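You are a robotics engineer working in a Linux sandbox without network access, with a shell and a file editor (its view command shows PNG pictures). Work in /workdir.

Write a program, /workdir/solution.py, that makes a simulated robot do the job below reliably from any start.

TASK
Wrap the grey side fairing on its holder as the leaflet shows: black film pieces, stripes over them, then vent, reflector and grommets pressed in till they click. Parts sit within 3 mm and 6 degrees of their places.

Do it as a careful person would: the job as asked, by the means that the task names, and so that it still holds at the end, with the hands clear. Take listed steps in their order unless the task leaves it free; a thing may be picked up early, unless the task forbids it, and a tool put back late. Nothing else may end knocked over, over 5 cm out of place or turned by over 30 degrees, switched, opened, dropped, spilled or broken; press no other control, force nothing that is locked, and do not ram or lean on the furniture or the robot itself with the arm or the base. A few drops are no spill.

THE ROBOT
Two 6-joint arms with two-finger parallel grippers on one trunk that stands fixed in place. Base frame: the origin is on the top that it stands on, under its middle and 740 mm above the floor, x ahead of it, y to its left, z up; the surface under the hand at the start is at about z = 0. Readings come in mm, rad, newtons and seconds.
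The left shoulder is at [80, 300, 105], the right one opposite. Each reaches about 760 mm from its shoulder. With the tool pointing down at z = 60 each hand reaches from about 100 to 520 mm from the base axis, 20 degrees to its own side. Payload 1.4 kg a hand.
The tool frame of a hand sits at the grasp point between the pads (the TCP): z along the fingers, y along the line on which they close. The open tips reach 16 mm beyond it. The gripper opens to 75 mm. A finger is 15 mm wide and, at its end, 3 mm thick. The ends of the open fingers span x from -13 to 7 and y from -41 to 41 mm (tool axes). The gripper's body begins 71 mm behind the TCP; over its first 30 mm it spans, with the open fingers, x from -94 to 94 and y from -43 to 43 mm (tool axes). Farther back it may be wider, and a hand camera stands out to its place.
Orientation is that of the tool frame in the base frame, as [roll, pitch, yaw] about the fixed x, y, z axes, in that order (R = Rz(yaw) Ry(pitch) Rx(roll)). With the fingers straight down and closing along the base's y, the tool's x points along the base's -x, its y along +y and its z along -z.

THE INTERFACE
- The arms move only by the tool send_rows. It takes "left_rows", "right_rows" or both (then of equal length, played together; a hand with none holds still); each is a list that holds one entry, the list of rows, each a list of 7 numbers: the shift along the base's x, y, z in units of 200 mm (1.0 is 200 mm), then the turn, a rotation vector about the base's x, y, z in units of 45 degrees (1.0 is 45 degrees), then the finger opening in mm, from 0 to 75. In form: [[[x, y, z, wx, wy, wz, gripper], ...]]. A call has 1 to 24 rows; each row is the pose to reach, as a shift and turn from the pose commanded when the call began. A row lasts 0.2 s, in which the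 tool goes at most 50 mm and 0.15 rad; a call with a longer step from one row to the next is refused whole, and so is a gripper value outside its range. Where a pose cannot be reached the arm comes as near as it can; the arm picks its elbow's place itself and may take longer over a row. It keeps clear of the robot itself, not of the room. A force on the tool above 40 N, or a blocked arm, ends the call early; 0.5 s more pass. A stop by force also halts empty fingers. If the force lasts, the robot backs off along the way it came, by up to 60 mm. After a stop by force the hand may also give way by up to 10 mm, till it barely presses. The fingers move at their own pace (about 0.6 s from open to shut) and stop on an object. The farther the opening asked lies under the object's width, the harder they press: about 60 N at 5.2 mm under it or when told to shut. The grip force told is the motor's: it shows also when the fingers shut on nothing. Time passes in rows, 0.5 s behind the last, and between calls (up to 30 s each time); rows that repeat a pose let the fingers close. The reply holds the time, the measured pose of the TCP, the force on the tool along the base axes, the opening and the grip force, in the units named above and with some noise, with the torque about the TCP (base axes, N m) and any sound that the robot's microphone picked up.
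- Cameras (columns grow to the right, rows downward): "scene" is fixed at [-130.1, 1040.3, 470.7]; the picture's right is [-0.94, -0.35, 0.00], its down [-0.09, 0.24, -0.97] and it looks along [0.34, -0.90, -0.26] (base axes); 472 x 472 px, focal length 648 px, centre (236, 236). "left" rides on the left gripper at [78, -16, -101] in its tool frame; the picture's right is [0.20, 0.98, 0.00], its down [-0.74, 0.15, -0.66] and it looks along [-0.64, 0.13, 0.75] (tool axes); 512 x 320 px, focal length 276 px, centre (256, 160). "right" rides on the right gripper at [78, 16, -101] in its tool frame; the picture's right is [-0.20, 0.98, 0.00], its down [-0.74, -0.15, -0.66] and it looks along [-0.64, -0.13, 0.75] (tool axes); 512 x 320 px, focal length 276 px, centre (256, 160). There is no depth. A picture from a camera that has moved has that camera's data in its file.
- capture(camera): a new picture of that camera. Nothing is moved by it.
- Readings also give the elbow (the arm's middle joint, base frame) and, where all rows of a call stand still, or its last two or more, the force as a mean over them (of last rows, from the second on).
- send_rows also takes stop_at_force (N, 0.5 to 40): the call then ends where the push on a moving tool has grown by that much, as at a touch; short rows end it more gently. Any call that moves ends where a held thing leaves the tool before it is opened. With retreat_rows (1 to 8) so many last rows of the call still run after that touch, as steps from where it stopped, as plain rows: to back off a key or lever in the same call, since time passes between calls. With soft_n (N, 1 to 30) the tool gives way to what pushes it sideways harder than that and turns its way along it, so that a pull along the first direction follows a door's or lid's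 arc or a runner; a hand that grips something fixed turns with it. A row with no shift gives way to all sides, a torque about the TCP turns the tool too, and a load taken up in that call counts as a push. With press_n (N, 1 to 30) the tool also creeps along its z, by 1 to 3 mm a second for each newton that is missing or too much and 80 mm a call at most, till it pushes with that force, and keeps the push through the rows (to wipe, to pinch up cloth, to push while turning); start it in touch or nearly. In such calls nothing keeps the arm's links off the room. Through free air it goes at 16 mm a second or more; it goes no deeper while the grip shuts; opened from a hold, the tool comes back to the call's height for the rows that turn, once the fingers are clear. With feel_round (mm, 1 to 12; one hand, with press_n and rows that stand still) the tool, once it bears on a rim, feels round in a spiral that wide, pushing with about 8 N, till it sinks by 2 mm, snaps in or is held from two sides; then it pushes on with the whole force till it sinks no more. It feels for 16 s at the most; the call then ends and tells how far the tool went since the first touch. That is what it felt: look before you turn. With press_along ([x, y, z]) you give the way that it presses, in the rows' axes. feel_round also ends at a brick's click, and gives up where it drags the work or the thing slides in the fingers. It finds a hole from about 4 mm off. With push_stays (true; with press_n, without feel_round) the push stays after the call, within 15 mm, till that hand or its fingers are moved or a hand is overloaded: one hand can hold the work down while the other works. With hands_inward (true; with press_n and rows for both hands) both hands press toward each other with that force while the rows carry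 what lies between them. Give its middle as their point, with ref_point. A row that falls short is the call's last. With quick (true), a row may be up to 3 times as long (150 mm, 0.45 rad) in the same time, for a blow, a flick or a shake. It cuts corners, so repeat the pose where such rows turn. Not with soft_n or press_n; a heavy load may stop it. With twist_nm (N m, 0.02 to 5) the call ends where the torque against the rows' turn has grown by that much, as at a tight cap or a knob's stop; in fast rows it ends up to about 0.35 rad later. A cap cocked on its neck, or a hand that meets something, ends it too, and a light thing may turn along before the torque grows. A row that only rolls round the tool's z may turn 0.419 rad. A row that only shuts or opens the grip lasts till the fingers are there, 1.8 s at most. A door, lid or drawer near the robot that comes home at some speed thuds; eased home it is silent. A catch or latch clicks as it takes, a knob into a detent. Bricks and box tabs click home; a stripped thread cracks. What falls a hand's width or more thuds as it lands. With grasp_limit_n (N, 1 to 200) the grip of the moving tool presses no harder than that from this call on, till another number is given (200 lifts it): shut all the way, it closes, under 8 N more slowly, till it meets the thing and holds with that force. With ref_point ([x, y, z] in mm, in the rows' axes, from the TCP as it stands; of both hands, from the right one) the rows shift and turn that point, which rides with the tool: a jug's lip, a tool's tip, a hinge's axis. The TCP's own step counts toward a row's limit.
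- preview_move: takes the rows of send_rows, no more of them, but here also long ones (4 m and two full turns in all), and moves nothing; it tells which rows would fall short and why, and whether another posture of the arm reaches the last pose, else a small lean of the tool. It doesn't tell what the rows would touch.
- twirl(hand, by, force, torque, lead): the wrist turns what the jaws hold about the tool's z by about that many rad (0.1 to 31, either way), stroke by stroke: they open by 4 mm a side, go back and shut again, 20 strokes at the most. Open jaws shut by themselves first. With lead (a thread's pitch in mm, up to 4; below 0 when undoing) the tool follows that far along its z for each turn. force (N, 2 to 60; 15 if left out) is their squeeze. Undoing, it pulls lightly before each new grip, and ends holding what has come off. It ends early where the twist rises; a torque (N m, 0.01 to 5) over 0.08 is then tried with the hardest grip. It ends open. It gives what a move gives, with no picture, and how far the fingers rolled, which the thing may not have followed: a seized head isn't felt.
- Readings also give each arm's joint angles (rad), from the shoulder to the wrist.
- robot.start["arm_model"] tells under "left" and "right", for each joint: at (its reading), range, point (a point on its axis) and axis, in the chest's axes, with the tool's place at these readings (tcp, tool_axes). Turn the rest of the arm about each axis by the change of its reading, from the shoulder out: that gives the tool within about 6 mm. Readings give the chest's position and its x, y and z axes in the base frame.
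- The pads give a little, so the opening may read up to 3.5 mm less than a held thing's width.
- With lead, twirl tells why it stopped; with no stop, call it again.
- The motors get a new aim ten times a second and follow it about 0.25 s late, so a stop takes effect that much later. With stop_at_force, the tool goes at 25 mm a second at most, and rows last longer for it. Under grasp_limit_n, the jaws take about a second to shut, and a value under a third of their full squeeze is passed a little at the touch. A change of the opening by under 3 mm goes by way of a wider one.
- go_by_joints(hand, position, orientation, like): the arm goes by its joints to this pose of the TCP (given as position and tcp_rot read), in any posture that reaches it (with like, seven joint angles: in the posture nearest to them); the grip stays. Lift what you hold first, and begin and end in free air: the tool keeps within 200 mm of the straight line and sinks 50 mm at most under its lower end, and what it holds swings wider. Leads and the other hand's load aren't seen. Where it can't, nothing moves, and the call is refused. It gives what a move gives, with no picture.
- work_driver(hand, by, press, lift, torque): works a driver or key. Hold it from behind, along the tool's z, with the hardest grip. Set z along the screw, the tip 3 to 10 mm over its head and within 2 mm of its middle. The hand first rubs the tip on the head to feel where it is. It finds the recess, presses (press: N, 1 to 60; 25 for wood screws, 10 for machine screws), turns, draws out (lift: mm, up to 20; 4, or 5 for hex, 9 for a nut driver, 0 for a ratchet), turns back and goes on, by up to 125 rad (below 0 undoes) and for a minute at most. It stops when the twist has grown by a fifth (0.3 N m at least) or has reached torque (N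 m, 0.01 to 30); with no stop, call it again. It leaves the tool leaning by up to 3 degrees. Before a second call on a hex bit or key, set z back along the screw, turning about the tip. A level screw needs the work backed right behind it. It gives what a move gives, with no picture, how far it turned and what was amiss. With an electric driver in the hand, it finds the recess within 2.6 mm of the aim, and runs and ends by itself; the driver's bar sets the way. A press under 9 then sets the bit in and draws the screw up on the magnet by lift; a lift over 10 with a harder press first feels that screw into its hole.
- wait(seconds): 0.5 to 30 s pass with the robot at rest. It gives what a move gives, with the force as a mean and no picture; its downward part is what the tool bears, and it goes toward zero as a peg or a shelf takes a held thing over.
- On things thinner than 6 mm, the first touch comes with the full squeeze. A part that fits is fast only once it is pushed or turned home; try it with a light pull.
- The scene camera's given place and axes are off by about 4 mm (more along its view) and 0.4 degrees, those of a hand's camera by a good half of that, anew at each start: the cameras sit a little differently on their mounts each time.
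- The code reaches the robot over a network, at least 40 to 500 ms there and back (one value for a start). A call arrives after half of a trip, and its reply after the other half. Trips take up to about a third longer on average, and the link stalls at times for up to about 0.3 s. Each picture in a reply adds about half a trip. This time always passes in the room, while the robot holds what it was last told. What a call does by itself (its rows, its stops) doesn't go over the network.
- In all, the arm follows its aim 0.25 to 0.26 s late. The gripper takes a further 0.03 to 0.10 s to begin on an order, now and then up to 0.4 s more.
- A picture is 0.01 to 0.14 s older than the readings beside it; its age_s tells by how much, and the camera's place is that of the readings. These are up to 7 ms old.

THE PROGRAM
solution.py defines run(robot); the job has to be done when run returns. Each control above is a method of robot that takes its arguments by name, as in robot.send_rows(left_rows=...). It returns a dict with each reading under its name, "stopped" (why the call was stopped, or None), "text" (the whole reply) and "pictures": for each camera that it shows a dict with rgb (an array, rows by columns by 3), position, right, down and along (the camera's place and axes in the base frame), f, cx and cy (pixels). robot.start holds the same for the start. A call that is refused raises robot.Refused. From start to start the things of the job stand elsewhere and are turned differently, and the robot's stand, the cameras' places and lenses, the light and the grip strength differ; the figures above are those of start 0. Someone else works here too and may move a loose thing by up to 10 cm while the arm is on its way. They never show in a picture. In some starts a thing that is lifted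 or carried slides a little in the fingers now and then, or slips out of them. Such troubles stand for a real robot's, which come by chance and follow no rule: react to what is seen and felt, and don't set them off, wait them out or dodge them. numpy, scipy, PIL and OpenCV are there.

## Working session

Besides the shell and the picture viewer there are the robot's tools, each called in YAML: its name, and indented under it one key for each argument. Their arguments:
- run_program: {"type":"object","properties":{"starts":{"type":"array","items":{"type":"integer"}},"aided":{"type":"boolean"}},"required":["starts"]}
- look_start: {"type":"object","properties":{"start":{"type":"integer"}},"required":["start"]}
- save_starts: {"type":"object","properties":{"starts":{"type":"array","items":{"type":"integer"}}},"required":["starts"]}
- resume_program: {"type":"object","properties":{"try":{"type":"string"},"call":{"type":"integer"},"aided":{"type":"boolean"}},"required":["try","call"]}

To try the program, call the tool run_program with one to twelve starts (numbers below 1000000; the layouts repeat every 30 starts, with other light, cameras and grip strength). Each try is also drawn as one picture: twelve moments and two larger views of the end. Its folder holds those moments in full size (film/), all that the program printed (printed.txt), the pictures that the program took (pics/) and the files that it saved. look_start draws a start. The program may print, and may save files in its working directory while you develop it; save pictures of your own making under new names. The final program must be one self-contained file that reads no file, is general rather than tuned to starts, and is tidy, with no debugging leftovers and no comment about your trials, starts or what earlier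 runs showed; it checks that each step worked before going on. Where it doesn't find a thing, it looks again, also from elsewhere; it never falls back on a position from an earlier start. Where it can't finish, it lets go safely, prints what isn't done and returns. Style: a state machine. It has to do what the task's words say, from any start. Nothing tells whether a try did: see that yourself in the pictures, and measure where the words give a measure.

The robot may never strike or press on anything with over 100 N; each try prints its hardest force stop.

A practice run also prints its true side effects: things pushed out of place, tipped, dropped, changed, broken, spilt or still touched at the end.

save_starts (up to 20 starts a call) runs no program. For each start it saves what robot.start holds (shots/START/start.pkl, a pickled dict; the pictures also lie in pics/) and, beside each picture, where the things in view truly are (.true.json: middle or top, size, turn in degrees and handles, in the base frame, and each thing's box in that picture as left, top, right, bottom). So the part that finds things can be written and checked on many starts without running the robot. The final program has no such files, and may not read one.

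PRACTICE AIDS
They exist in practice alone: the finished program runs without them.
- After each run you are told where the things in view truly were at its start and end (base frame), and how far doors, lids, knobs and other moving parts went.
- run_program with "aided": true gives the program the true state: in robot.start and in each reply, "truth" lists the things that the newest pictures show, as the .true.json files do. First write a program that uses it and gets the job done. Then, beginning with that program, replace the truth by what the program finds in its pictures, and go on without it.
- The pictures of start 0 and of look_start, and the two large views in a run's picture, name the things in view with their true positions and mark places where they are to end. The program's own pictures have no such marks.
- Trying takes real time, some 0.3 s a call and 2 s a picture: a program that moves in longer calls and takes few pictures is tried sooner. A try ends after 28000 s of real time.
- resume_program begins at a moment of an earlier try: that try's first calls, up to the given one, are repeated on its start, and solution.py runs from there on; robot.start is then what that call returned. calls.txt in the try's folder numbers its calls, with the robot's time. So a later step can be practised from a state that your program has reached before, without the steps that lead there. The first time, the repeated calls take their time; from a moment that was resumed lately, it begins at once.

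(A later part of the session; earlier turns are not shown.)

View /workdir/v/m.png

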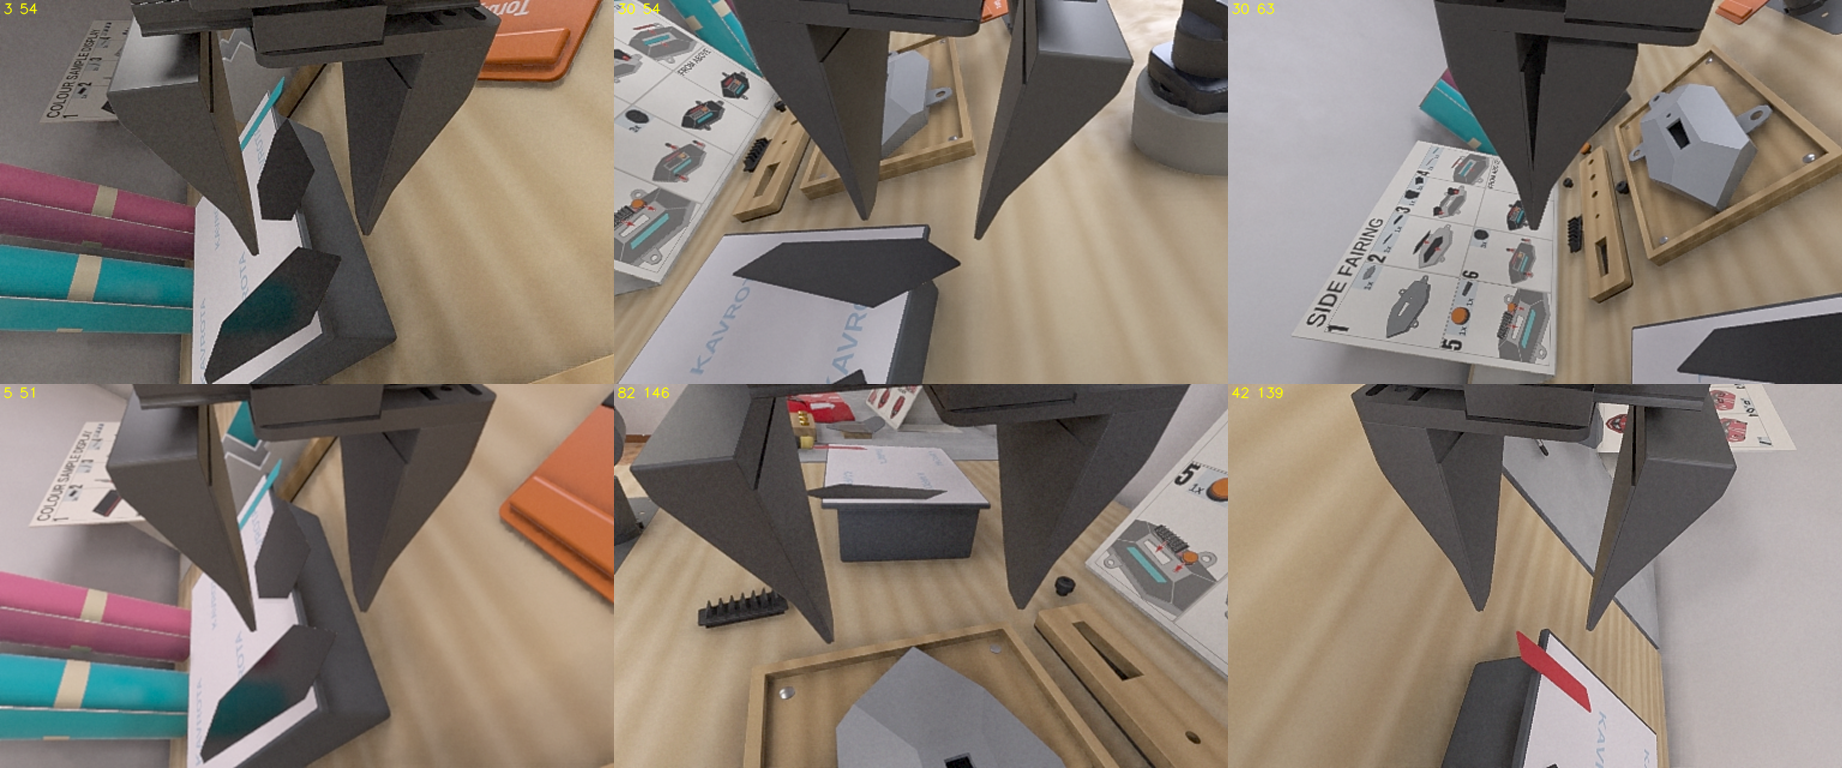

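```bash
cd /workdir && wc -l src/*.py *.py | tail -60 && cat src/a_head.py src/b_arm.py
```

```text
   173 src/f_find.py
   105 src/g_cell.py
   301 src/h_film.py
   343 src/i_part.py
    34 src/j_job.py
    31 ba0.py
   119 ba1.py
    14 blk.py
     8 build.py
    27 cal3.py
    16 ck.py
  2026 core.py
     4 ed.py
    21 fake.py
     8 fg.py
    23 fing.py
    36 fing2.py
    21 gm.py
    84 hook.py
    19 k0.py
    35 kin1.py
   106 lib.py
    20 mont.py
    44 plan.py
    59 pm.py
    20 pv.py
    11 rd.py
    29 replay.py
    27 scene.py
    13 sh.py
    35 shots.py
  2162 solution.py
    12 t1.py
    54 t_chain.py
    27 t_droop.py
     9 t_lv.py
    26 t_ov.py
    16 t_parts.py
    18 t_path.py
    10 t_plan.py
    24 t_prev.py
    23 t_prev2.py
     8 t_prev3.py
    15 t_prev4.py
    12 t_probe.py
    22 t_rec.py
    20 t_why.py
    13 t_why2.py
    10 tl.py
    36 vis.py
     2 x_all.py
    48 x_land.py
    63 x_look.py
    27 x_mix.py
    16 x_peel.py
    23 x_prev.py
    32 x_stick.py
    11 x_survey.py
     6 zs.py
  7627 total
"""Wraps the grey side fairing: four black films, two stripes, then vent, reflector and grommets.

The job is a state machine (class Job, at the end). Everything is found with the hand cameras by
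fitting shape models to edges in the pictures; the fits to the fairing also calibrate the arms.
Lengths are in mm, angles in rad, poses are 4 x 4 matrices in the base frame. A tool pose has
its origin between the fingertips.
"""
import copy
import functools
import itertools

import cv2
import numpy as np
from scipy.optimize import minimize
from scipy.sparse.csgraph import dijkstra
from scipy.spatial.transform import Rotation

# ---------------------------------------------------------------------------------- geometry

X, Y, Z = np.eye(3)
deg = np.radians


def vec(*values):
    return np.array(values, float)


def norm(v):
    return np.linalg.norm(v, axis=-1)


def unit(v):
    return v / np.maximum(norm(v), 1e-9)[..., None]


def shift(p):
    p = np.asarray(p, float)
    pose = np.tile(np.eye(4), p.shape[:-1] + (1, 1))
    pose[..., :3, 3] = p
    return pose


def turn(axis, angle=1.0):
    """Pose(s) turned by angle about axis; without an angle, axis is a rotation vector."""
    w = np.asarray(angle, float)[..., None] * axis
    pose = shift(np.zeros(w.shape))
    pose[..., :3, :3] = Rotation.from_rotvec(w.reshape(-1, 3)).as_matrix().reshape(w.shape + (3,))
    return pose


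def frame(origin, x, z):
    """Pose(s) with this z axis and an x axis as near to x as can be."""
    origin, x, z = np.broadcast_arrays(origin, x, unit(z))
    y = unit(np.cross(z, x))
    pose = shift(origin)
    pose[..., :3, :3] = np.stack([np.cross(y, z), y, z], -1)
    return pose


def place(pose):
    return pose[..., :3, 3]


def rotvec(pose):
    r = pose[..., :3, :3]
    return Rotation.from_matrix(r.reshape(-1, 3, 3)).as_rotvec().reshape(r.shape[:-1])


def inv(pose):
    return np.linalg.inv(pose)


def apply(pose, points):
    """Points, given in the frame of the pose(s), in the frame outside it."""
    moved = points @ np.swapaxes(pose[..., :3, :3], -1, -2)
    return moved + (place(pose) if np.ndim(points) == 1 else place(pose)[..., None, :])


def nudge(step):
    """The small pose with this shift and rotation vector."""
    return shift(step[..., :3]) @ turn(step[..., 3:])


def step_of(pose):
    return np.concatenate([place(pose), rotvec(pose)], -1)


def spaced(a, b, spacing, least=1):
    """Evenly spaced fractions of the way from a to b, without the start."""
    count = max(least, int(np.ceil(norm(np.subtract(b, a)) / spacing)))
    return np.arange(1, count + 1) / count


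def between(a, b, fractions):
    """Poses on the straight way from pose a to pose b."""
    poses = turn(rotvec(b @ inv(a)), fractions) @ a
    poses[..., :3, 3] = place(a) + np.asarray(fractions)[..., None] * (place(b) - place(a))
    return poses


def line_through(poses):
    """Poses close together on the straight lines from the first pose through the others."""
    return np.concatenate([between(a, b, spaced(place(a), place(b), 6, 3)) for a, b in zip(poses, poses[1:])])


def grid(*axes):
    """All combinations of the values, as one flat array for each axis."""
    return [a.ravel() for a in np.meshgrid(*axes, indexing='ij')]


def corners(low, high):
    return np.array(list(itertools.product(*zip(low, high))), float)


def sides(polygon):
    return zip(polygon, np.roll(polygon, -1, 0))


class Solid:
    """A convex body, given by its planes (outward normal, offset)."""

    def __init__(self, planes):
        self.planes = np.asarray(planes, float)

    @classmethod
    def box(cls, low, high):
        return cls(np.c_[np.vstack([np.eye(3), -np.eye(3)]), np.r_[high, np.negative(low)]])

    def at(self, pose):
        normals = self.planes[:, :3] @ pose[:3, :3].T
        return Solid(np.c_[normals, self.planes[:, 3] + normals @ place(pose)])

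    def distance(self, points):
        return (points @ self.planes[:, :3].T - self.planes[:, 3]).max(-1)

    def hides(self, points, eye, slack=0.4):
        """Which points lie behind the body, seen from eye."""
        out = points @ self.planes[:, :3].T - self.planes[:, 3] + slack
        rate = (eye - points) @ self.planes[:, :3].T
        cross = -out / np.where(abs(rate) < 1e-9, 1e-9, rate)
        enter = np.where(rate < 0, cross, 0).max(-1)
        leave = np.where(rate >= 0, cross, 1).min(-1)
        return np.maximum(enter, 0) < np.minimum(leave, 1)


# --------------------------------------------------------------------------- shape of an arm

SIDE = {'left': 1, 'right': -1}
JOINT_AXES = (Z, Y, Y, Y, X, Z)
JOINT_LOW = vec(-2.58, -1.535, 0.40, -1.535, -1.535, -2.059)
JOINT_HIGH = vec(2.58, 2.059, 3.054, 1.535, 1.535, 2.059)
LINKS = np.array([(20, 0, 0), (0, 0, 264.03), (-60.03, 0, 245), (0, 0, 74.04), (0, 0, 0)], float)
WRIST_TO_TIP = vec(44, 0, 182.28)
TIP_TO_TCP = shift([0, 0, -16])
LINK_MASSES = ((1, 1.4, (0, 0, 132)), (2, 1.0, (-30, 0, 122)), (3, 0.45, (0, 0, 37)),
               (4, 0.4, (0, 0, 0)), (5, 0.7, (15, 0, 70)))
# Balls (link, x, y, z, radius) that cover the arm behind the gripper.
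ARM_BALLS = np.array([(1, 0, 0, 90, 48), (1, 0, 0, 150, 48), (1, 0, 0, 210, 52), (2, -15, 0, 0, 68),
                      (2, -60, 0, 50, 52), (2, -60, 0, 105, 44), (2, -60, 0, 155, 42),
                      (2, -60, 0, 200, 42), (3, 0, 0, 0, 50), (3, -62, 0, 66, 54),
                      (5, 0, 0, -5, 40), (5, 0, 0, 28, 38), (5, 0, 0, 60, 38)], float)
WRIST_BALL = 9
# Cuts through a finger of the shut gripper: z, then from where to where it reaches in x and in y.
FINGER = np.array([(0, -6, 5.6, 0.2, 3.1), (-21.3, -24, 5.7, 0.4, 5.4), (-51, -51, 6.3, 2.4, 16.7),
                   (-61, -66, 6, 2, 25), (-68, -90, 6, 0, 28), (-82, -93, 6, 0, 28)])
GRIPPER_BODY = ((-93, -44, -102), (5, 44, -80))


def shoulder(hand):
    return vec(60, 300 * SIDE[hand], 105)


def link_poses(hand, q):
    """Poses of the six links and, last, of the tool, for joint angles q[..., 6]."""
    poses = [shift(shoulder(hand)) @ turn(Z, q[..., 0])]
    for joint in range(1, 6):
        poses.append(poses[-1] @ shift(LINKS[joint - 1]) @ turn(JOINT_AXES[joint], q[..., joint]))
    return poses + [poses[-1] @ shift(WRIST_TO_TIP)]


def joints_for(hand, tool):
    """Joint angles that put the tool at the pose(s); out of reach, the elbow is past its limit."""
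    wrist = apply(tool, -WRIST_TO_TIP) - shoulder(hand)
    swing = np.arctan2(wrist[..., 1], wrist[..., 0])
    m = turn(Z, -swing) @ tool
    pitch = (np.arctan2(m[..., 0, 2], m[..., 2, 2]) + 1) % (2 * np.pi) - 1
    out = norm(wrist[..., :2]) - LINKS[0, 0] - LINKS[3, 2] * np.sin(pitch)
    up = wrist[..., 2] - LINKS[3, 2] * np.cos(pitch)
    upper, fore = norm(LINKS[1:3])
    bend = np.arccos(np.clip((out ** 2 + up ** 2 - upper ** 2 - fore ** 2) / (2 * upper * fore), -1, 1))
    lift = np.arctan2(out, up) - np.arctan2(fore * np.sin(bend), upper + fore * np.cos(bend))
    elbow = bend - np.arctan2(LINKS[2, 0], LINKS[2, 2])
    return np.stack([swing, lift, elbow, pitch - lift - elbow, np.arcsin(np.clip(-m[..., 1, 2], -1, 1)),
                     np.arctan2(m[..., 1, 0], m[..., 1, 1])], -1)


def joint_room(q):
    return np.minimum(q - JOINT_LOW, JOINT_HIGH - q).min(-1)


def gravity_torques(hand, q):
    poses = link_poses(hand, q)
    torques = np.zeros(q.shape)
    for link, mass, centre in LINK_MASSES:
        centre = apply(poses[link], vec(*centre))
        for joint in range(1, link + 1):
            moment = np.cross(centre - place(poses[joint]), -9.81e-3 * mass * Z)
            torques[..., joint] += (moment * (poses[joint][..., :3, :3] @ JOINT_AXES[joint])).sum(-1)
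    return torques


def finger_pieces(opening):
    """Convex pieces (their corners, tool frame) of both fingers, from the tips back."""
    pieces = []
    for sign in (1, -1):
        rings = [[(x, sign * (opening / 2 + y), z) for x in (x0, x1) for y in (y0, y1)]
                 for z, x0, x1, y0, y1 in FINGER]
        pieces += [np.array(a + b) for a, b in zip(rings, rings[1:])]
    return pieces


def gripper_balls(hand, opening):
    """Balls (x, y, z, radius; tool frame) on the gripper, with more room the farther from the tips."""
    balls = []
    for z in (0, -4, -9, -16, -25, -36, -48, -60, -68, -80):
        x0, x1, y0, y1 = (np.interp(-z, -FINGER[:, 0], column) for column in FINGER.T[1:])
        for x in np.linspace(x0, x1, 2 + int((x1 - x0) / 24)):
            balls += [(x, sign * (opening / 2 + y), z, -0.07 * z) for sign in (1, -1) for y in (y0, y1)]
    balls += [(x, y, -92, 16) for x in (-86, -57, -29, 0) for y in (-36, 0, 36)]
    side = SIDE[hand]
    return np.array(balls + [(81, -16 * side, -122, 24), (45, -12 * side, -126, 14), (10, -6 * side, -128, 14)])


def gripper_bulk(hand, opening):
    """Coarser balls on the gripper, as wide as the robot's guard against meeting itself takes it."""
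    return np.array([(-48, 0, -72, 73), (81, -17 * SIDE[hand], -126, 34), (35, -10 * SIDE[hand], -126, 16)]
                    + [(x, sign * opening / 2, z, r) for x, z, r in ((0, -6, 5), (-8, -22, 15)) for sign in (1, -1)])
```

```bash
cd /workdir && cat src/c_see.py src/d_things.py
```

```text
# ---------------------------------------------------------------------------------- pictures

WIDTH, HEIGHT = 512, 320
WOOD = vec(1.22, 1.04, 0.74)
# What marks an edge: weights on the rise, from inside to outside, of brightness, warmth and redness.
DARK = [(3.3, 0, 0)] * 2
BRIGHT = [(-3.3, 0, 0)] * 2
CREASE = [(9, 0, 0), (-9, 0, 0)]
GREY = [(0, 3.5, 0)] * 2
WOODEN = [(0, -3.5, 0)] * 2
FINGER_EDGE = [(3.3, 0, 0), (0, 3.5, 0)]
RED = [(0, 0, -1.5)] * 2
TEAL = [(0, 0, 1.8)] * 2
ORANGE = [(0, -1.2, 0)] * 2


def sample(image, pixels):
    """The image at pixels[n, ..., 2]."""
    flat = (pixels.reshape(len(pixels), -1, 2) - 0.5).astype(np.float32)
    values = cv2.remap(image, flat[..., 0], flat[..., 1], cv2.INTER_LINEAR, borderMode=cv2.BORDER_REPLICATE)
    return values.reshape(pixels.shape[:-1] + image.shape[2:])


def fill(image, polygon, value=1):
    points = np.round((np.clip(polygon, -4000, 4000) - 0.5) * 8).astype(np.int32)
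    cv2.fillConvexPoly(image, cv2.convexHull(points), value, cv2.LINE_8, 3)


def wood_colour(rgb):
    """Colour of the bench in this picture, or None if too little of it shows."""
    pixels = cv2.blur(rgb, (3, 3))[::3, ::3].reshape(-1, 3) + 3.0
    warm, red = np.log(pixels[:, 0] / pixels[:, 2]), np.log(pixels[:, 0] / pixels[:, 1])
    wood = (warm > 0.34) & (warm < 0.75) & (red > 0.08) & (red < 0.36) & (pixels[:, 1] > 30)
    return np.median(pixels[wood], 0) if wood.mean() > 0.05 else None


class View:
    """A picture as brightness (the bench is 1), warmth and redness, with its camera's pose."""

    def __init__(self, rgb, wood, focal, camera):
        r, g, b = cv2.split((rgb * (WOOD / wood)).astype(np.float32))
        self.layers = np.dstack([(r + g + b) / 3, cv2.GaussianBlur(r - b, (0, 0), 0.6),
                                 cv2.GaussianBlur(r - g, (0, 0), 0.6)])
        self.focal, self.camera = focal, camera
        self.covered = np.zeros((HEIGHT, WIDTH), np.uint8)

    @property
    def eye(self):
        return place(self.camera)

    def depth(self, points):
        return (points - self.eye) @ self.camera[:3, 2]

    def project(self, points):
        p = (points - self.eye) @ self.camera[:3, :3]
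        return p[..., :2] / np.maximum(p[..., 2:], 1) * self.focal + (WIDTH / 2, HEIGHT / 2)

    def ray(self, pixels):
        flat = (pixels - vec(WIDTH / 2, HEIGHT / 2)) / self.focal
        return unit(flat @ self.camera[:3, :2].T + self.camera[:3, 2])

    def on_level(self, pixels, z):
        ray = self.ray(pixels)
        return self.eye + ray * (z - self.eye[2]) / np.minimum(ray[..., 2:], -1e-3)

    def shows(self, points, border=3):
        """Which points are in the picture and not behind the robot."""
        pixels = self.project(points)
        inside = ((pixels > border) & (pixels < (WIDTH - border, HEIGHT - border))).all(-1)
        column, row = np.moveaxis(np.where(inside[..., None], pixels, 0).astype(int), -1, 0)
        return inside & (self.depth(points) > 20) & (self.covered[row, column] == 0)

    def cover(self, pieces, grow):
        mask = np.zeros_like(self.covered)
        for piece in pieces:
            if self.depth(piece).max() > 10:
                fill(mask, self.project(piece))
        self.covered |= cv2.dilate(mask, np.ones((2 * grow + 1,) * 2, np.uint8))

    def colours(self, pixels=None):
        """Brightness, and warmth and redness relative to it, at the pixels or in the whole picture."""
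        smooth = cv2.GaussianBlur(self.layers, (0, 0), 0.8)
        light, warm, red = np.moveaxis(smooth if pixels is None else sample(smooth, pixels), -1, 0)
        return light, warm / (light + 0.1), red / (light + 0.1)


class Edges:
    """Points on a model's edges, each with its direction, the way out and the kind of its contrast."""

    def __init__(self, points, along, outward, kinds):
        self.points, self.along, self.outward = points, along, outward
        self.kinds = np.broadcast_to(kinds, (len(points), 2, 3))

    def __getitem__(self, chosen):
        return Edges(self.points[chosen], self.along[chosen], self.outward[chosen], self.kinds[chosen])

    def __len__(self):
        return len(self.points)

    @classmethod
    def join(cls, several):
        return cls(*(np.concatenate([getattr(e, name) for e in several])
                     for name in ('points', 'along', 'outward', 'kinds')))

    @classmethod
    def line(cls, a, b, kind, spacing, up=Z):
        """The edge from a to b of a face that lies on its left."""
        t = spaced(a, b, spacing, 2)[:-1, None]
        along = np.tile(unit(b - a), (len(t), 1))
        return cls(a + t * (b - a), along, unit(np.cross(along, up)), kind)

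    @classmethod
    def polygon(cls, points, kind, spacing, up=Z):
        return cls.join([cls.line(a, b, kind, spacing, up) for a, b in sides(points)])

    @classmethod
    def circle(cls, centre, radius, kind, count=12):
        outward = apply(turn(Z, np.arange(count) * 2 * np.pi / count), X)
        return cls(centre + radius * outward, np.cross(Z, outward), outward, kind)

    @classmethod
    def outline(cls, pieces, kinds, view, pose, spacing=2.5):
        """The silhouette of convex pieces at that pose, a point every few pixels."""
        flat = [view.project(apply(pose, piece)) for piece in pieces]
        hulls = [cv2.convexHull(u.astype(np.float32), returnPoints=False)[:, 0] for u in flat]
        eye = apply(inv(pose), view.eye)
        found = []
        for piece, u, hull, kind in zip(pieces, flat, hulls, kinds):
            following = np.roll(hull, -1)
            ends = np.r_[0, np.cumsum(norm(u[following] - u[hull]))]
            at = np.arange(spacing / 2, min(ends[-1], 3000), spacing)
            k = np.searchsorted(ends, at) - 1
            a, b = piece[hull[k]], piece[following[k]]
            points = a + ((at - ends[k]) / np.diff(ends)[k])[:, None] * (b - a)
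            found.append(cls(points, unit(b - a), unit(np.cross(b - a, points - eye)), kind))
        edges = cls.join(found)
        pixel = np.median(norm(edges.points - eye)) / view.focal
        probe = view.project(apply(pose, edges.points + 1.5 * pixel * edges.outward))
        free = np.ones(len(edges), bool)
        for u, hull in zip(flat, hulls):
            a, side = u[hull], u[np.roll(hull, -1)] - u[hull]
            off = probe[:, None] - a
            free &= (side[:, 0] * off[..., 1] - side[:, 1] * off[..., 0]).min(1) < 0
        return edges[free]

    def at(self, pose):
        r = pose[:3, :3].T
        return Edges(apply(pose, self.points), self.along @ r, self.outward @ r, self.kinds)

    def facing(self, eye):
        return (unit(eye - self.points) * self.outward).sum(-1)


def search_edges(view, edges, reach):
    """Looks across each edge for its contrast: the edge's normal in the picture, how many pixels
    out the contrast lies, and whether it was found."""
    pixels = view.project(edges.points)
    along = unit(view.project(edges.points + 0.5 * edges.along) - pixels)
    normal = along[:, ::-1] * (1, -1)
    normal *= np.sign(((view.project(edges.points + 0.5 * edges.outward) - pixels) * normal).sum(1))[:, None]
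    offsets = np.arange(-reach - 1.5, reach + 1.6, 0.5)
    spots = pixels[:, None] + offsets[:, None] * normal[:, None]
    profile = sample(view.layers, spots[:, :, None] + vec(-1, 0, 1)[:, None] * along[:, None, None]).mean(2)
    rise, offsets = profile[:, 4:] - profile[:, :-4], offsets[2:-2]
    score = np.einsum('nsc,nkc->nsk', rise, edges.kinds).max(-1)
    contrast = score / (0.5 * (profile[:, 4:, 0] + profile[:, :-4, 0]) + 0.15)
    peak = (score[:, 1:-1] >= score[:, :-2]) & (score[:, 1:-1] >= score[:, 2:])
    liking = np.minimum(contrast, 1.2 + 0.2 * contrast) * np.exp(-0.5 * (offsets / reach) ** 2)
    best = np.argmax(liking[:, 1:-1] * peak, 1) + 1
    rows = np.arange(len(best))
    before, here, after = (score[rows, best + k] for k in (-1, 0, 1))
    fine = 0.25 * (before - after) / np.minimum(before - 2 * here + after, -1e-6)
    return normal, offsets[best] + np.clip(fine, -0.5, 0.5), peak[rows, best - 1] & (contrast[rows, best] > 0.35)


class Fit:
    """Fits a model's pose to the edges in some views.

    edges_in(view, pose) gives the edges, in the model's frame, that the view should show. spread is
    how far the pose may stray from the first guess (shift and turn, model axes), and reaches are
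    the search widths in pixels, one for each round.
    """

    def __init__(self, views, edges_in, pose, spread, reaches):
        guess, prior = pose, np.diag(1 / np.square(spread))
        self.pose, self.seen, self.found, self.info = pose, 0, 0, np.zeros((6, 6))
        for reach in reaches:
            rows = [self._measure(view, edges_in(view, self.pose), reach) for view in views]
            slopes, misses, found = (np.concatenate(column) for column in zip(*rows))
            strayed, step = step_of(inv(guess) @ self.pose), np.zeros(6)
            for scale in (reach / 2, reach / 3, reach / 5, reach / 5):
                weights = found / (1 + ((misses - slopes @ step) / scale) ** 2) / max(0.6, reach / 3) ** 2
                self.info = (slopes.T * weights) @ slopes
                step = np.linalg.solve(self.info + prior, slopes.T @ (weights * misses) - prior @ strayed)
            self.pose = self.pose @ nudge(step)
            self.seen, self.found = len(found), int((found & (abs(misses - slopes @ step) < 1)).sum())
        self.share = self.found / max(self.seen, 1)

    def _measure(self, view, edges, reach):
        edges = edges[view.shows(apply(self.pose, edges.points))]
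        if not len(edges):
            return np.zeros((0, 6)), np.zeros(0), np.zeros(0, bool)
        placed = edges.at(self.pose)
        normal, misses, found = search_edges(view, placed, reach)
        pixels = view.project(placed.points)
        slope = np.stack([((view.project(placed.points + 0.1 * axis) - pixels) * normal).sum(1) / 0.1
                          for axis in self.pose[:3, :3].T], 1)
        return np.c_[slope, np.cross(edges.points, slope)], misses, found


def match_plan(view, z, low, high, evidence, pattern, headings, cell=4.0):
    """Finds a pattern on the level z within an area: its best pose and how well it matches.

    evidence(light, warm, red) rates the picture's colours; pattern holds (polygon, weight) pairs,
    each drawn over the ones before it.
    """
    x, y = np.meshgrid(np.arange(low[0], high[0], cell), np.arange(low[1], high[1], cell))
    points = np.dstack([x, y, np.full(x.shape, z)])
    plan = (evidence(*view.colours(view.project(points))) * view.shows(points)).astype(np.float32)
    half = int(max(norm(polygon[:, :2]).max() for polygon, _ in pattern) / cell) + 1
    best = (None, -np.inf)
    for heading in headings:
        kernel = np.zeros((2 * half + 1,) * 2, np.float32)
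        for polygon, weight in pattern:
            fill(kernel, apply(turn(Z, heading), polygon)[:, :2] / cell + half + 0.5, weight)
        score = cv2.filter2D(plan, -1, kernel / abs(kernel).sum(), borderType=cv2.BORDER_CONSTANT)
        spot = np.unravel_index(score.argmax(), score.shape)
        if score[spot] > best[1]:
            best = shift(points[spot] * (1, 1, 0)) @ turn(Z, heading), score[spot]
    return best


# ---------------------------------------------------------------------- shapes of the things

# The fairing's frame: x from nose to tail, y away from the robot, z up from the bench.
TOP = np.array([(-58.6, -13.9, 42), (43.2, -13.9, 42), (43.2, 19.8, 42), (-58.6, 19.8, 42)])
RIM = np.array([(-136.2, 9.4, 25.0), (-95.9, -38.0, 33.8), (-86.4, -49.3, 30.0), (39.6, -57.1, 27.3),
                (74.8, -39.0, 33.5), (105.5, -23.2, 25.2), (95.2, 42.8, 28.0), (77.1, 45.2, 32.9),
                (-40.5, 61.1, 27.2), (-85.9, 36.5, 36.0)])
FOOT = RIM[[0, 2, 3, 5, 6, 8]] * (1, 1, 0) + (0, 0, 13)
FACETS = {'near': np.vstack([TOP[0], RIM[1:5], TOP[1]]), 'tail': np.vstack([TOP[1], RIM[4:8], TOP[2]]),
          'far': np.vstack([TOP[2], RIM[7:], TOP[3]]), 'nose': np.vstack([TOP[3], RIM[9], RIM[:2], TOP[0]])}
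SLOT = np.array([(-50.4, -3.2, 42), (7.5, -7.2, 42), (7.5, 12.7, 42), (-50.4, 8.7, 42)])
REFLECTOR_HOLE = vec(27.35, 2.77, 42)
LUG_HOLES = np.array([(29.4, 68.3, 24.1), (122.05, 10.5, 24.1), (-52.4, -68.0, 24.1)])
TRAY = np.array([(-1, -1, 0), (1, -1, 0), (1, 1, 0), (-1, 1, 0)]) * (148, 94, 0) + (0, 0, 20)


def plane_through(polygon):
    normal = unit(np.cross(polygon, np.roll(polygon, -1, 0)).sum(0))
    return np.r_[normal, normal @ polygon.mean(0)]


def wall(a, b):
    normal = unit(np.cross(b - a, Z))
    return np.r_[normal, normal @ a]


def inset(polygon, margin):
    walls = np.array([wall(a, b) for a, b in sides(polygon)])
    return np.array([np.r_[np.linalg.solve([u[:2], v[:2]], [u[3] - margin, v[3] - margin]), 0]
                     for u, v in zip(np.roll(walls, 1, 0), walls)])


FAIRING = Solid([plane_through(face) for face in (TOP, *FACETS.values())] + [wall(a, b) for a, b in sides(FOOT)])


# A film that juts out this far begins to hang down.
BENDING_LENGTH = 48


class Film:
    """A film piece. Its frame lies in its middle, with x pointing away from the tab.

    target is its place on the fairing, on_liner its place on its hand's liner block, and held is
    the x to which the fingertips reach on its tab.
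    """

    def __init__(self, name, hand, facet, lane, kind=DARK, stripe=None):
        self.name, self.hand, self.facet, self.kind = name, hand, facet, kind
        plane = plane_through(FACETS[facet])
        self.target = frame(FACETS[facet].mean(0), SIDE[hand] * X, plane[:3])
        if stripe is None:
            outline = inset(apply(inv(self.target), FACETS[facet]) * (1, 1, 0), 1.5)
            middle = (outline.min(0) + outline.max(0)) / 2
            self.outline, self.target = outline - middle, self.target @ shift(middle)
        else:
            x, y, length, slant = stripe
            self.target[:3, 3] = x, y, (plane[3] - plane[:2] @ (x, y)) / plane[2]
            self.outline = np.array([(u * (length - abs(slant)) / 2 + v * slant / 2, 6 * v, 0)
                                     for u, v in ((-1, -1), (1, -1), (1, 1), (-1, 1))])
        self.length = np.ptp(self.outline[:, 0])
        self.on_liner = shift([self.length / 2 - 108, lane, 70.5])
        self.held, self.free = 16 - self.length / 2, self.length - 16
        self.wide, self.broad = stripe is None, np.ptp(self.outline[:, 1]) > 55

    def span(self, x):
        """From where to where in y the film reaches at x."""
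        ys = [a[1] + (b[1] - a[1]) * (x - a[0]) / (b[0] - a[0]) for a, b in sides(self.outline)
              if (a[0] - x) * (b[0] - x) < 0]
        return min(ys), max(ys)

    def hold(self, edge):
        """Where the tab is pinched: in its middle, or near its edge (+1 or -1 in y) if it is wide."""
        low, high = self.span(self.held - 4)
        return vec(self.held, (low + high) / 2 + edge * max((high - low) / 2 - 13.5, 0), 0)

    @functools.lru_cache(None)
    def droop(self, pitch, height=np.inf):
        """The film's line when its tab is held at this pitch and height over a surface.

        Each row tells of one point: its x on the film, and how far it is ahead of and below the hold.
        """
        ends = np.linspace(-0.5, 0.5, max(4, round(self.length / 23.5) + 1)) * self.length
        link = ends[1] - ends[0]
        widths, hinges = (vec(*(np.ptp(self.span(x)) for x in xs)) for xs in (ends[1:] - link / 2, ends[1:-1] + 0.01))
        ends[0] = self.held

        def line(bends):
            slopes = pitch + np.r_[0, np.cumsum(bends)]
            return np.cumsum(np.c_[np.cos(slopes), np.sin(slopes)] * np.diff(ends)[:, None], 0)

        def energy(bends):
            down = line(bends)[:, 1]
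            return ((BENDING_LENGTH / link) ** 3 * hinges @ bends ** 2 - widths[1:] @ (down[1:] + down[:-1]) / link
                    + 10 * (np.maximum(down - height, 0) ** 2).sum())

        flat = np.r_[-pitch, np.zeros(len(hinges) - 1)]
        return np.c_[ends, np.vstack([(0, 0), line(minimize(energy, flat).x)])]

    def spots(self, spacing, margin):
        """Points all over the film, row after row from the tab on."""
        ends = vec(margin - self.length / 2), vec(self.length / 2 - margin)
        points = []
        for k, x in enumerate(ends[0] + np.r_[0, spaced(*ends, spacing)] * (ends[1] - ends[0])):
            low, high = self.span(x)
            half = max((high - low) / 2 - margin, 0)
            ys = (low + high) / 2 + (np.linspace(-half, half, 1 + int(np.ceil(2 * half / spacing))) if half > 3 else 0)
            points += [(x, y, 0) for y in np.atleast_1d(ys)[::(-1) ** k]]
        return np.array(points)


FILMS = [Film('long film', 'right', 'near', 74.2),
         Film('tapered film', 'left', 'far', -74.2),
         Film('pointed film', 'left', 'nose', 8.2),
         Film('short film', 'right', 'tail', -5.9),
         Film('red stripe', 'left', 'far', 84.5, RED, (-5.1, 33.0, 80, -10)),
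         Film('teal stripe', 'right', 'near', -84.4, TEAL, (-10.6, -27.15, 102, 10))]

# A liner block's frame: x from the edge with the tabs to the back, z up from the bench.
LINER = np.array([(-1, -1, 0), (1, -1, 0), (1, 1, 0), (-1, 1, 0)]) * (82.3, 102.5, 0) + (0, 0, 70)


def lathe(*rings):
    """The corners of a round convex body with these (radius, z) rings."""
    circle = apply(turn(Z, np.arange(20) * np.pi / 10), X)
    return np.vstack([radius * circle + z * Z for radius, z in rings])


def slab(*corner_pairs):
    """The corners of a convex body: each (x, y, z) and its mirror image in y."""
    return np.vstack([corner_pairs, np.multiply(corner_pairs, (1, -1, 1))])


class Part:
    """A kind of press-in part. Its frame lies under its head, with the peg along -z.

    The first of its convex pieces is the one that the pads hold, at the height grip_at.
    """

    def __init__(self, name, pieces, places, grip_at, lens=False, bore=0):
        self.name, self.pieces, self.places, self.grip_at = name, pieces, places, grip_at
        self.lens, self.bore = lens, bore
        points = np.vstack(pieces)
        self.low, self.high = points.min(0), points.max(0)
        self.middle, self.radius = (self.low + self.high) / 2, norm(self.high - self.low) / 2
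        self.points, self.depth = points, -self.low[2]
        self.round = self.high[0] < 1.2 * self.high[1]
        if self.round:
            tilts = [(heading, tilt, 0) for tilt in range(0, 181, 18)
                     for heading in 360 * spaced([0], [360 * np.sin(deg(tilt))], 18)]
        else:
            tilts = itertools.product(range(0, 360, 10), [0], range(0, 360, 30))
        self.attitudes = np.array([turn(Z, a) @ turn(Y, b) @ turn(X, c) for a, b, c in deg(list(tilts))])

    def edges(self, view, pose):
        edges = Edges.outline(self.pieces, [DARK] * len(self.pieces), view, pose)
        sight = unit(apply(inv(pose), view.eye))[2]
        if self.lens and sight > 0:
            return Edges.join([edges[edges.points[:, 2] < 6.3], Edges.outline(self.pieces[-1:], [ORANGE], view, pose)])
        if self.bore and abs(sight) > 0.5:
            return Edges.join([edges, Edges.circle((self.high if sight > 0 else self.low) * Z, self.bore, DARK, 10)])
        return edges


LOUVRES = [slab((x - 3, w, 2.1), (x + 3, w, 2.1), (x + 1.4, w, 11.9), (x + 2.1, w, 11.9))
           for x, w in np.linspace((-24.2, 5.6), (23.8, 9.2), 7)]
VENT = Part('vent', [*np.roll(LOUVRES, 4, 0),
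    slab((-32.4, 9.6, 0), (-32.4, 9.6, 2.1), (32.4, 13.9, 0), (32.4, 13.9, 2.1)),
    slab((-28, 5.3, 0), (-28, 5.3, -7), (28, 9.3, 0), (28, 9.3, -7))], {'vent': SLOT.mean(0)}, 7)
REFLECTOR = Part('reflector', [lathe((11.9, 0), (11.9, 6.3)), lathe((3, 0), (3, -9)),
                               lathe((11.1, 6.4), (11.1, 9), (9, 11))], {'reflector': REFLECTOR_HOLE}, 3.5, lens=True)
GROMMET = Part('grommet', [lathe((9.3, 0), (9.3, 8.4), (8, 9.6)), lathe((5.5, 0), (5.5, -6.2), (4.3, -7.4))],
               {f'grommet {k + 1}': hole for k, hole in enumerate(LUG_HOLES)}, 4.5, bore=2.5)
PARTS = [VENT, REFLECTOR, GROMMET]
```

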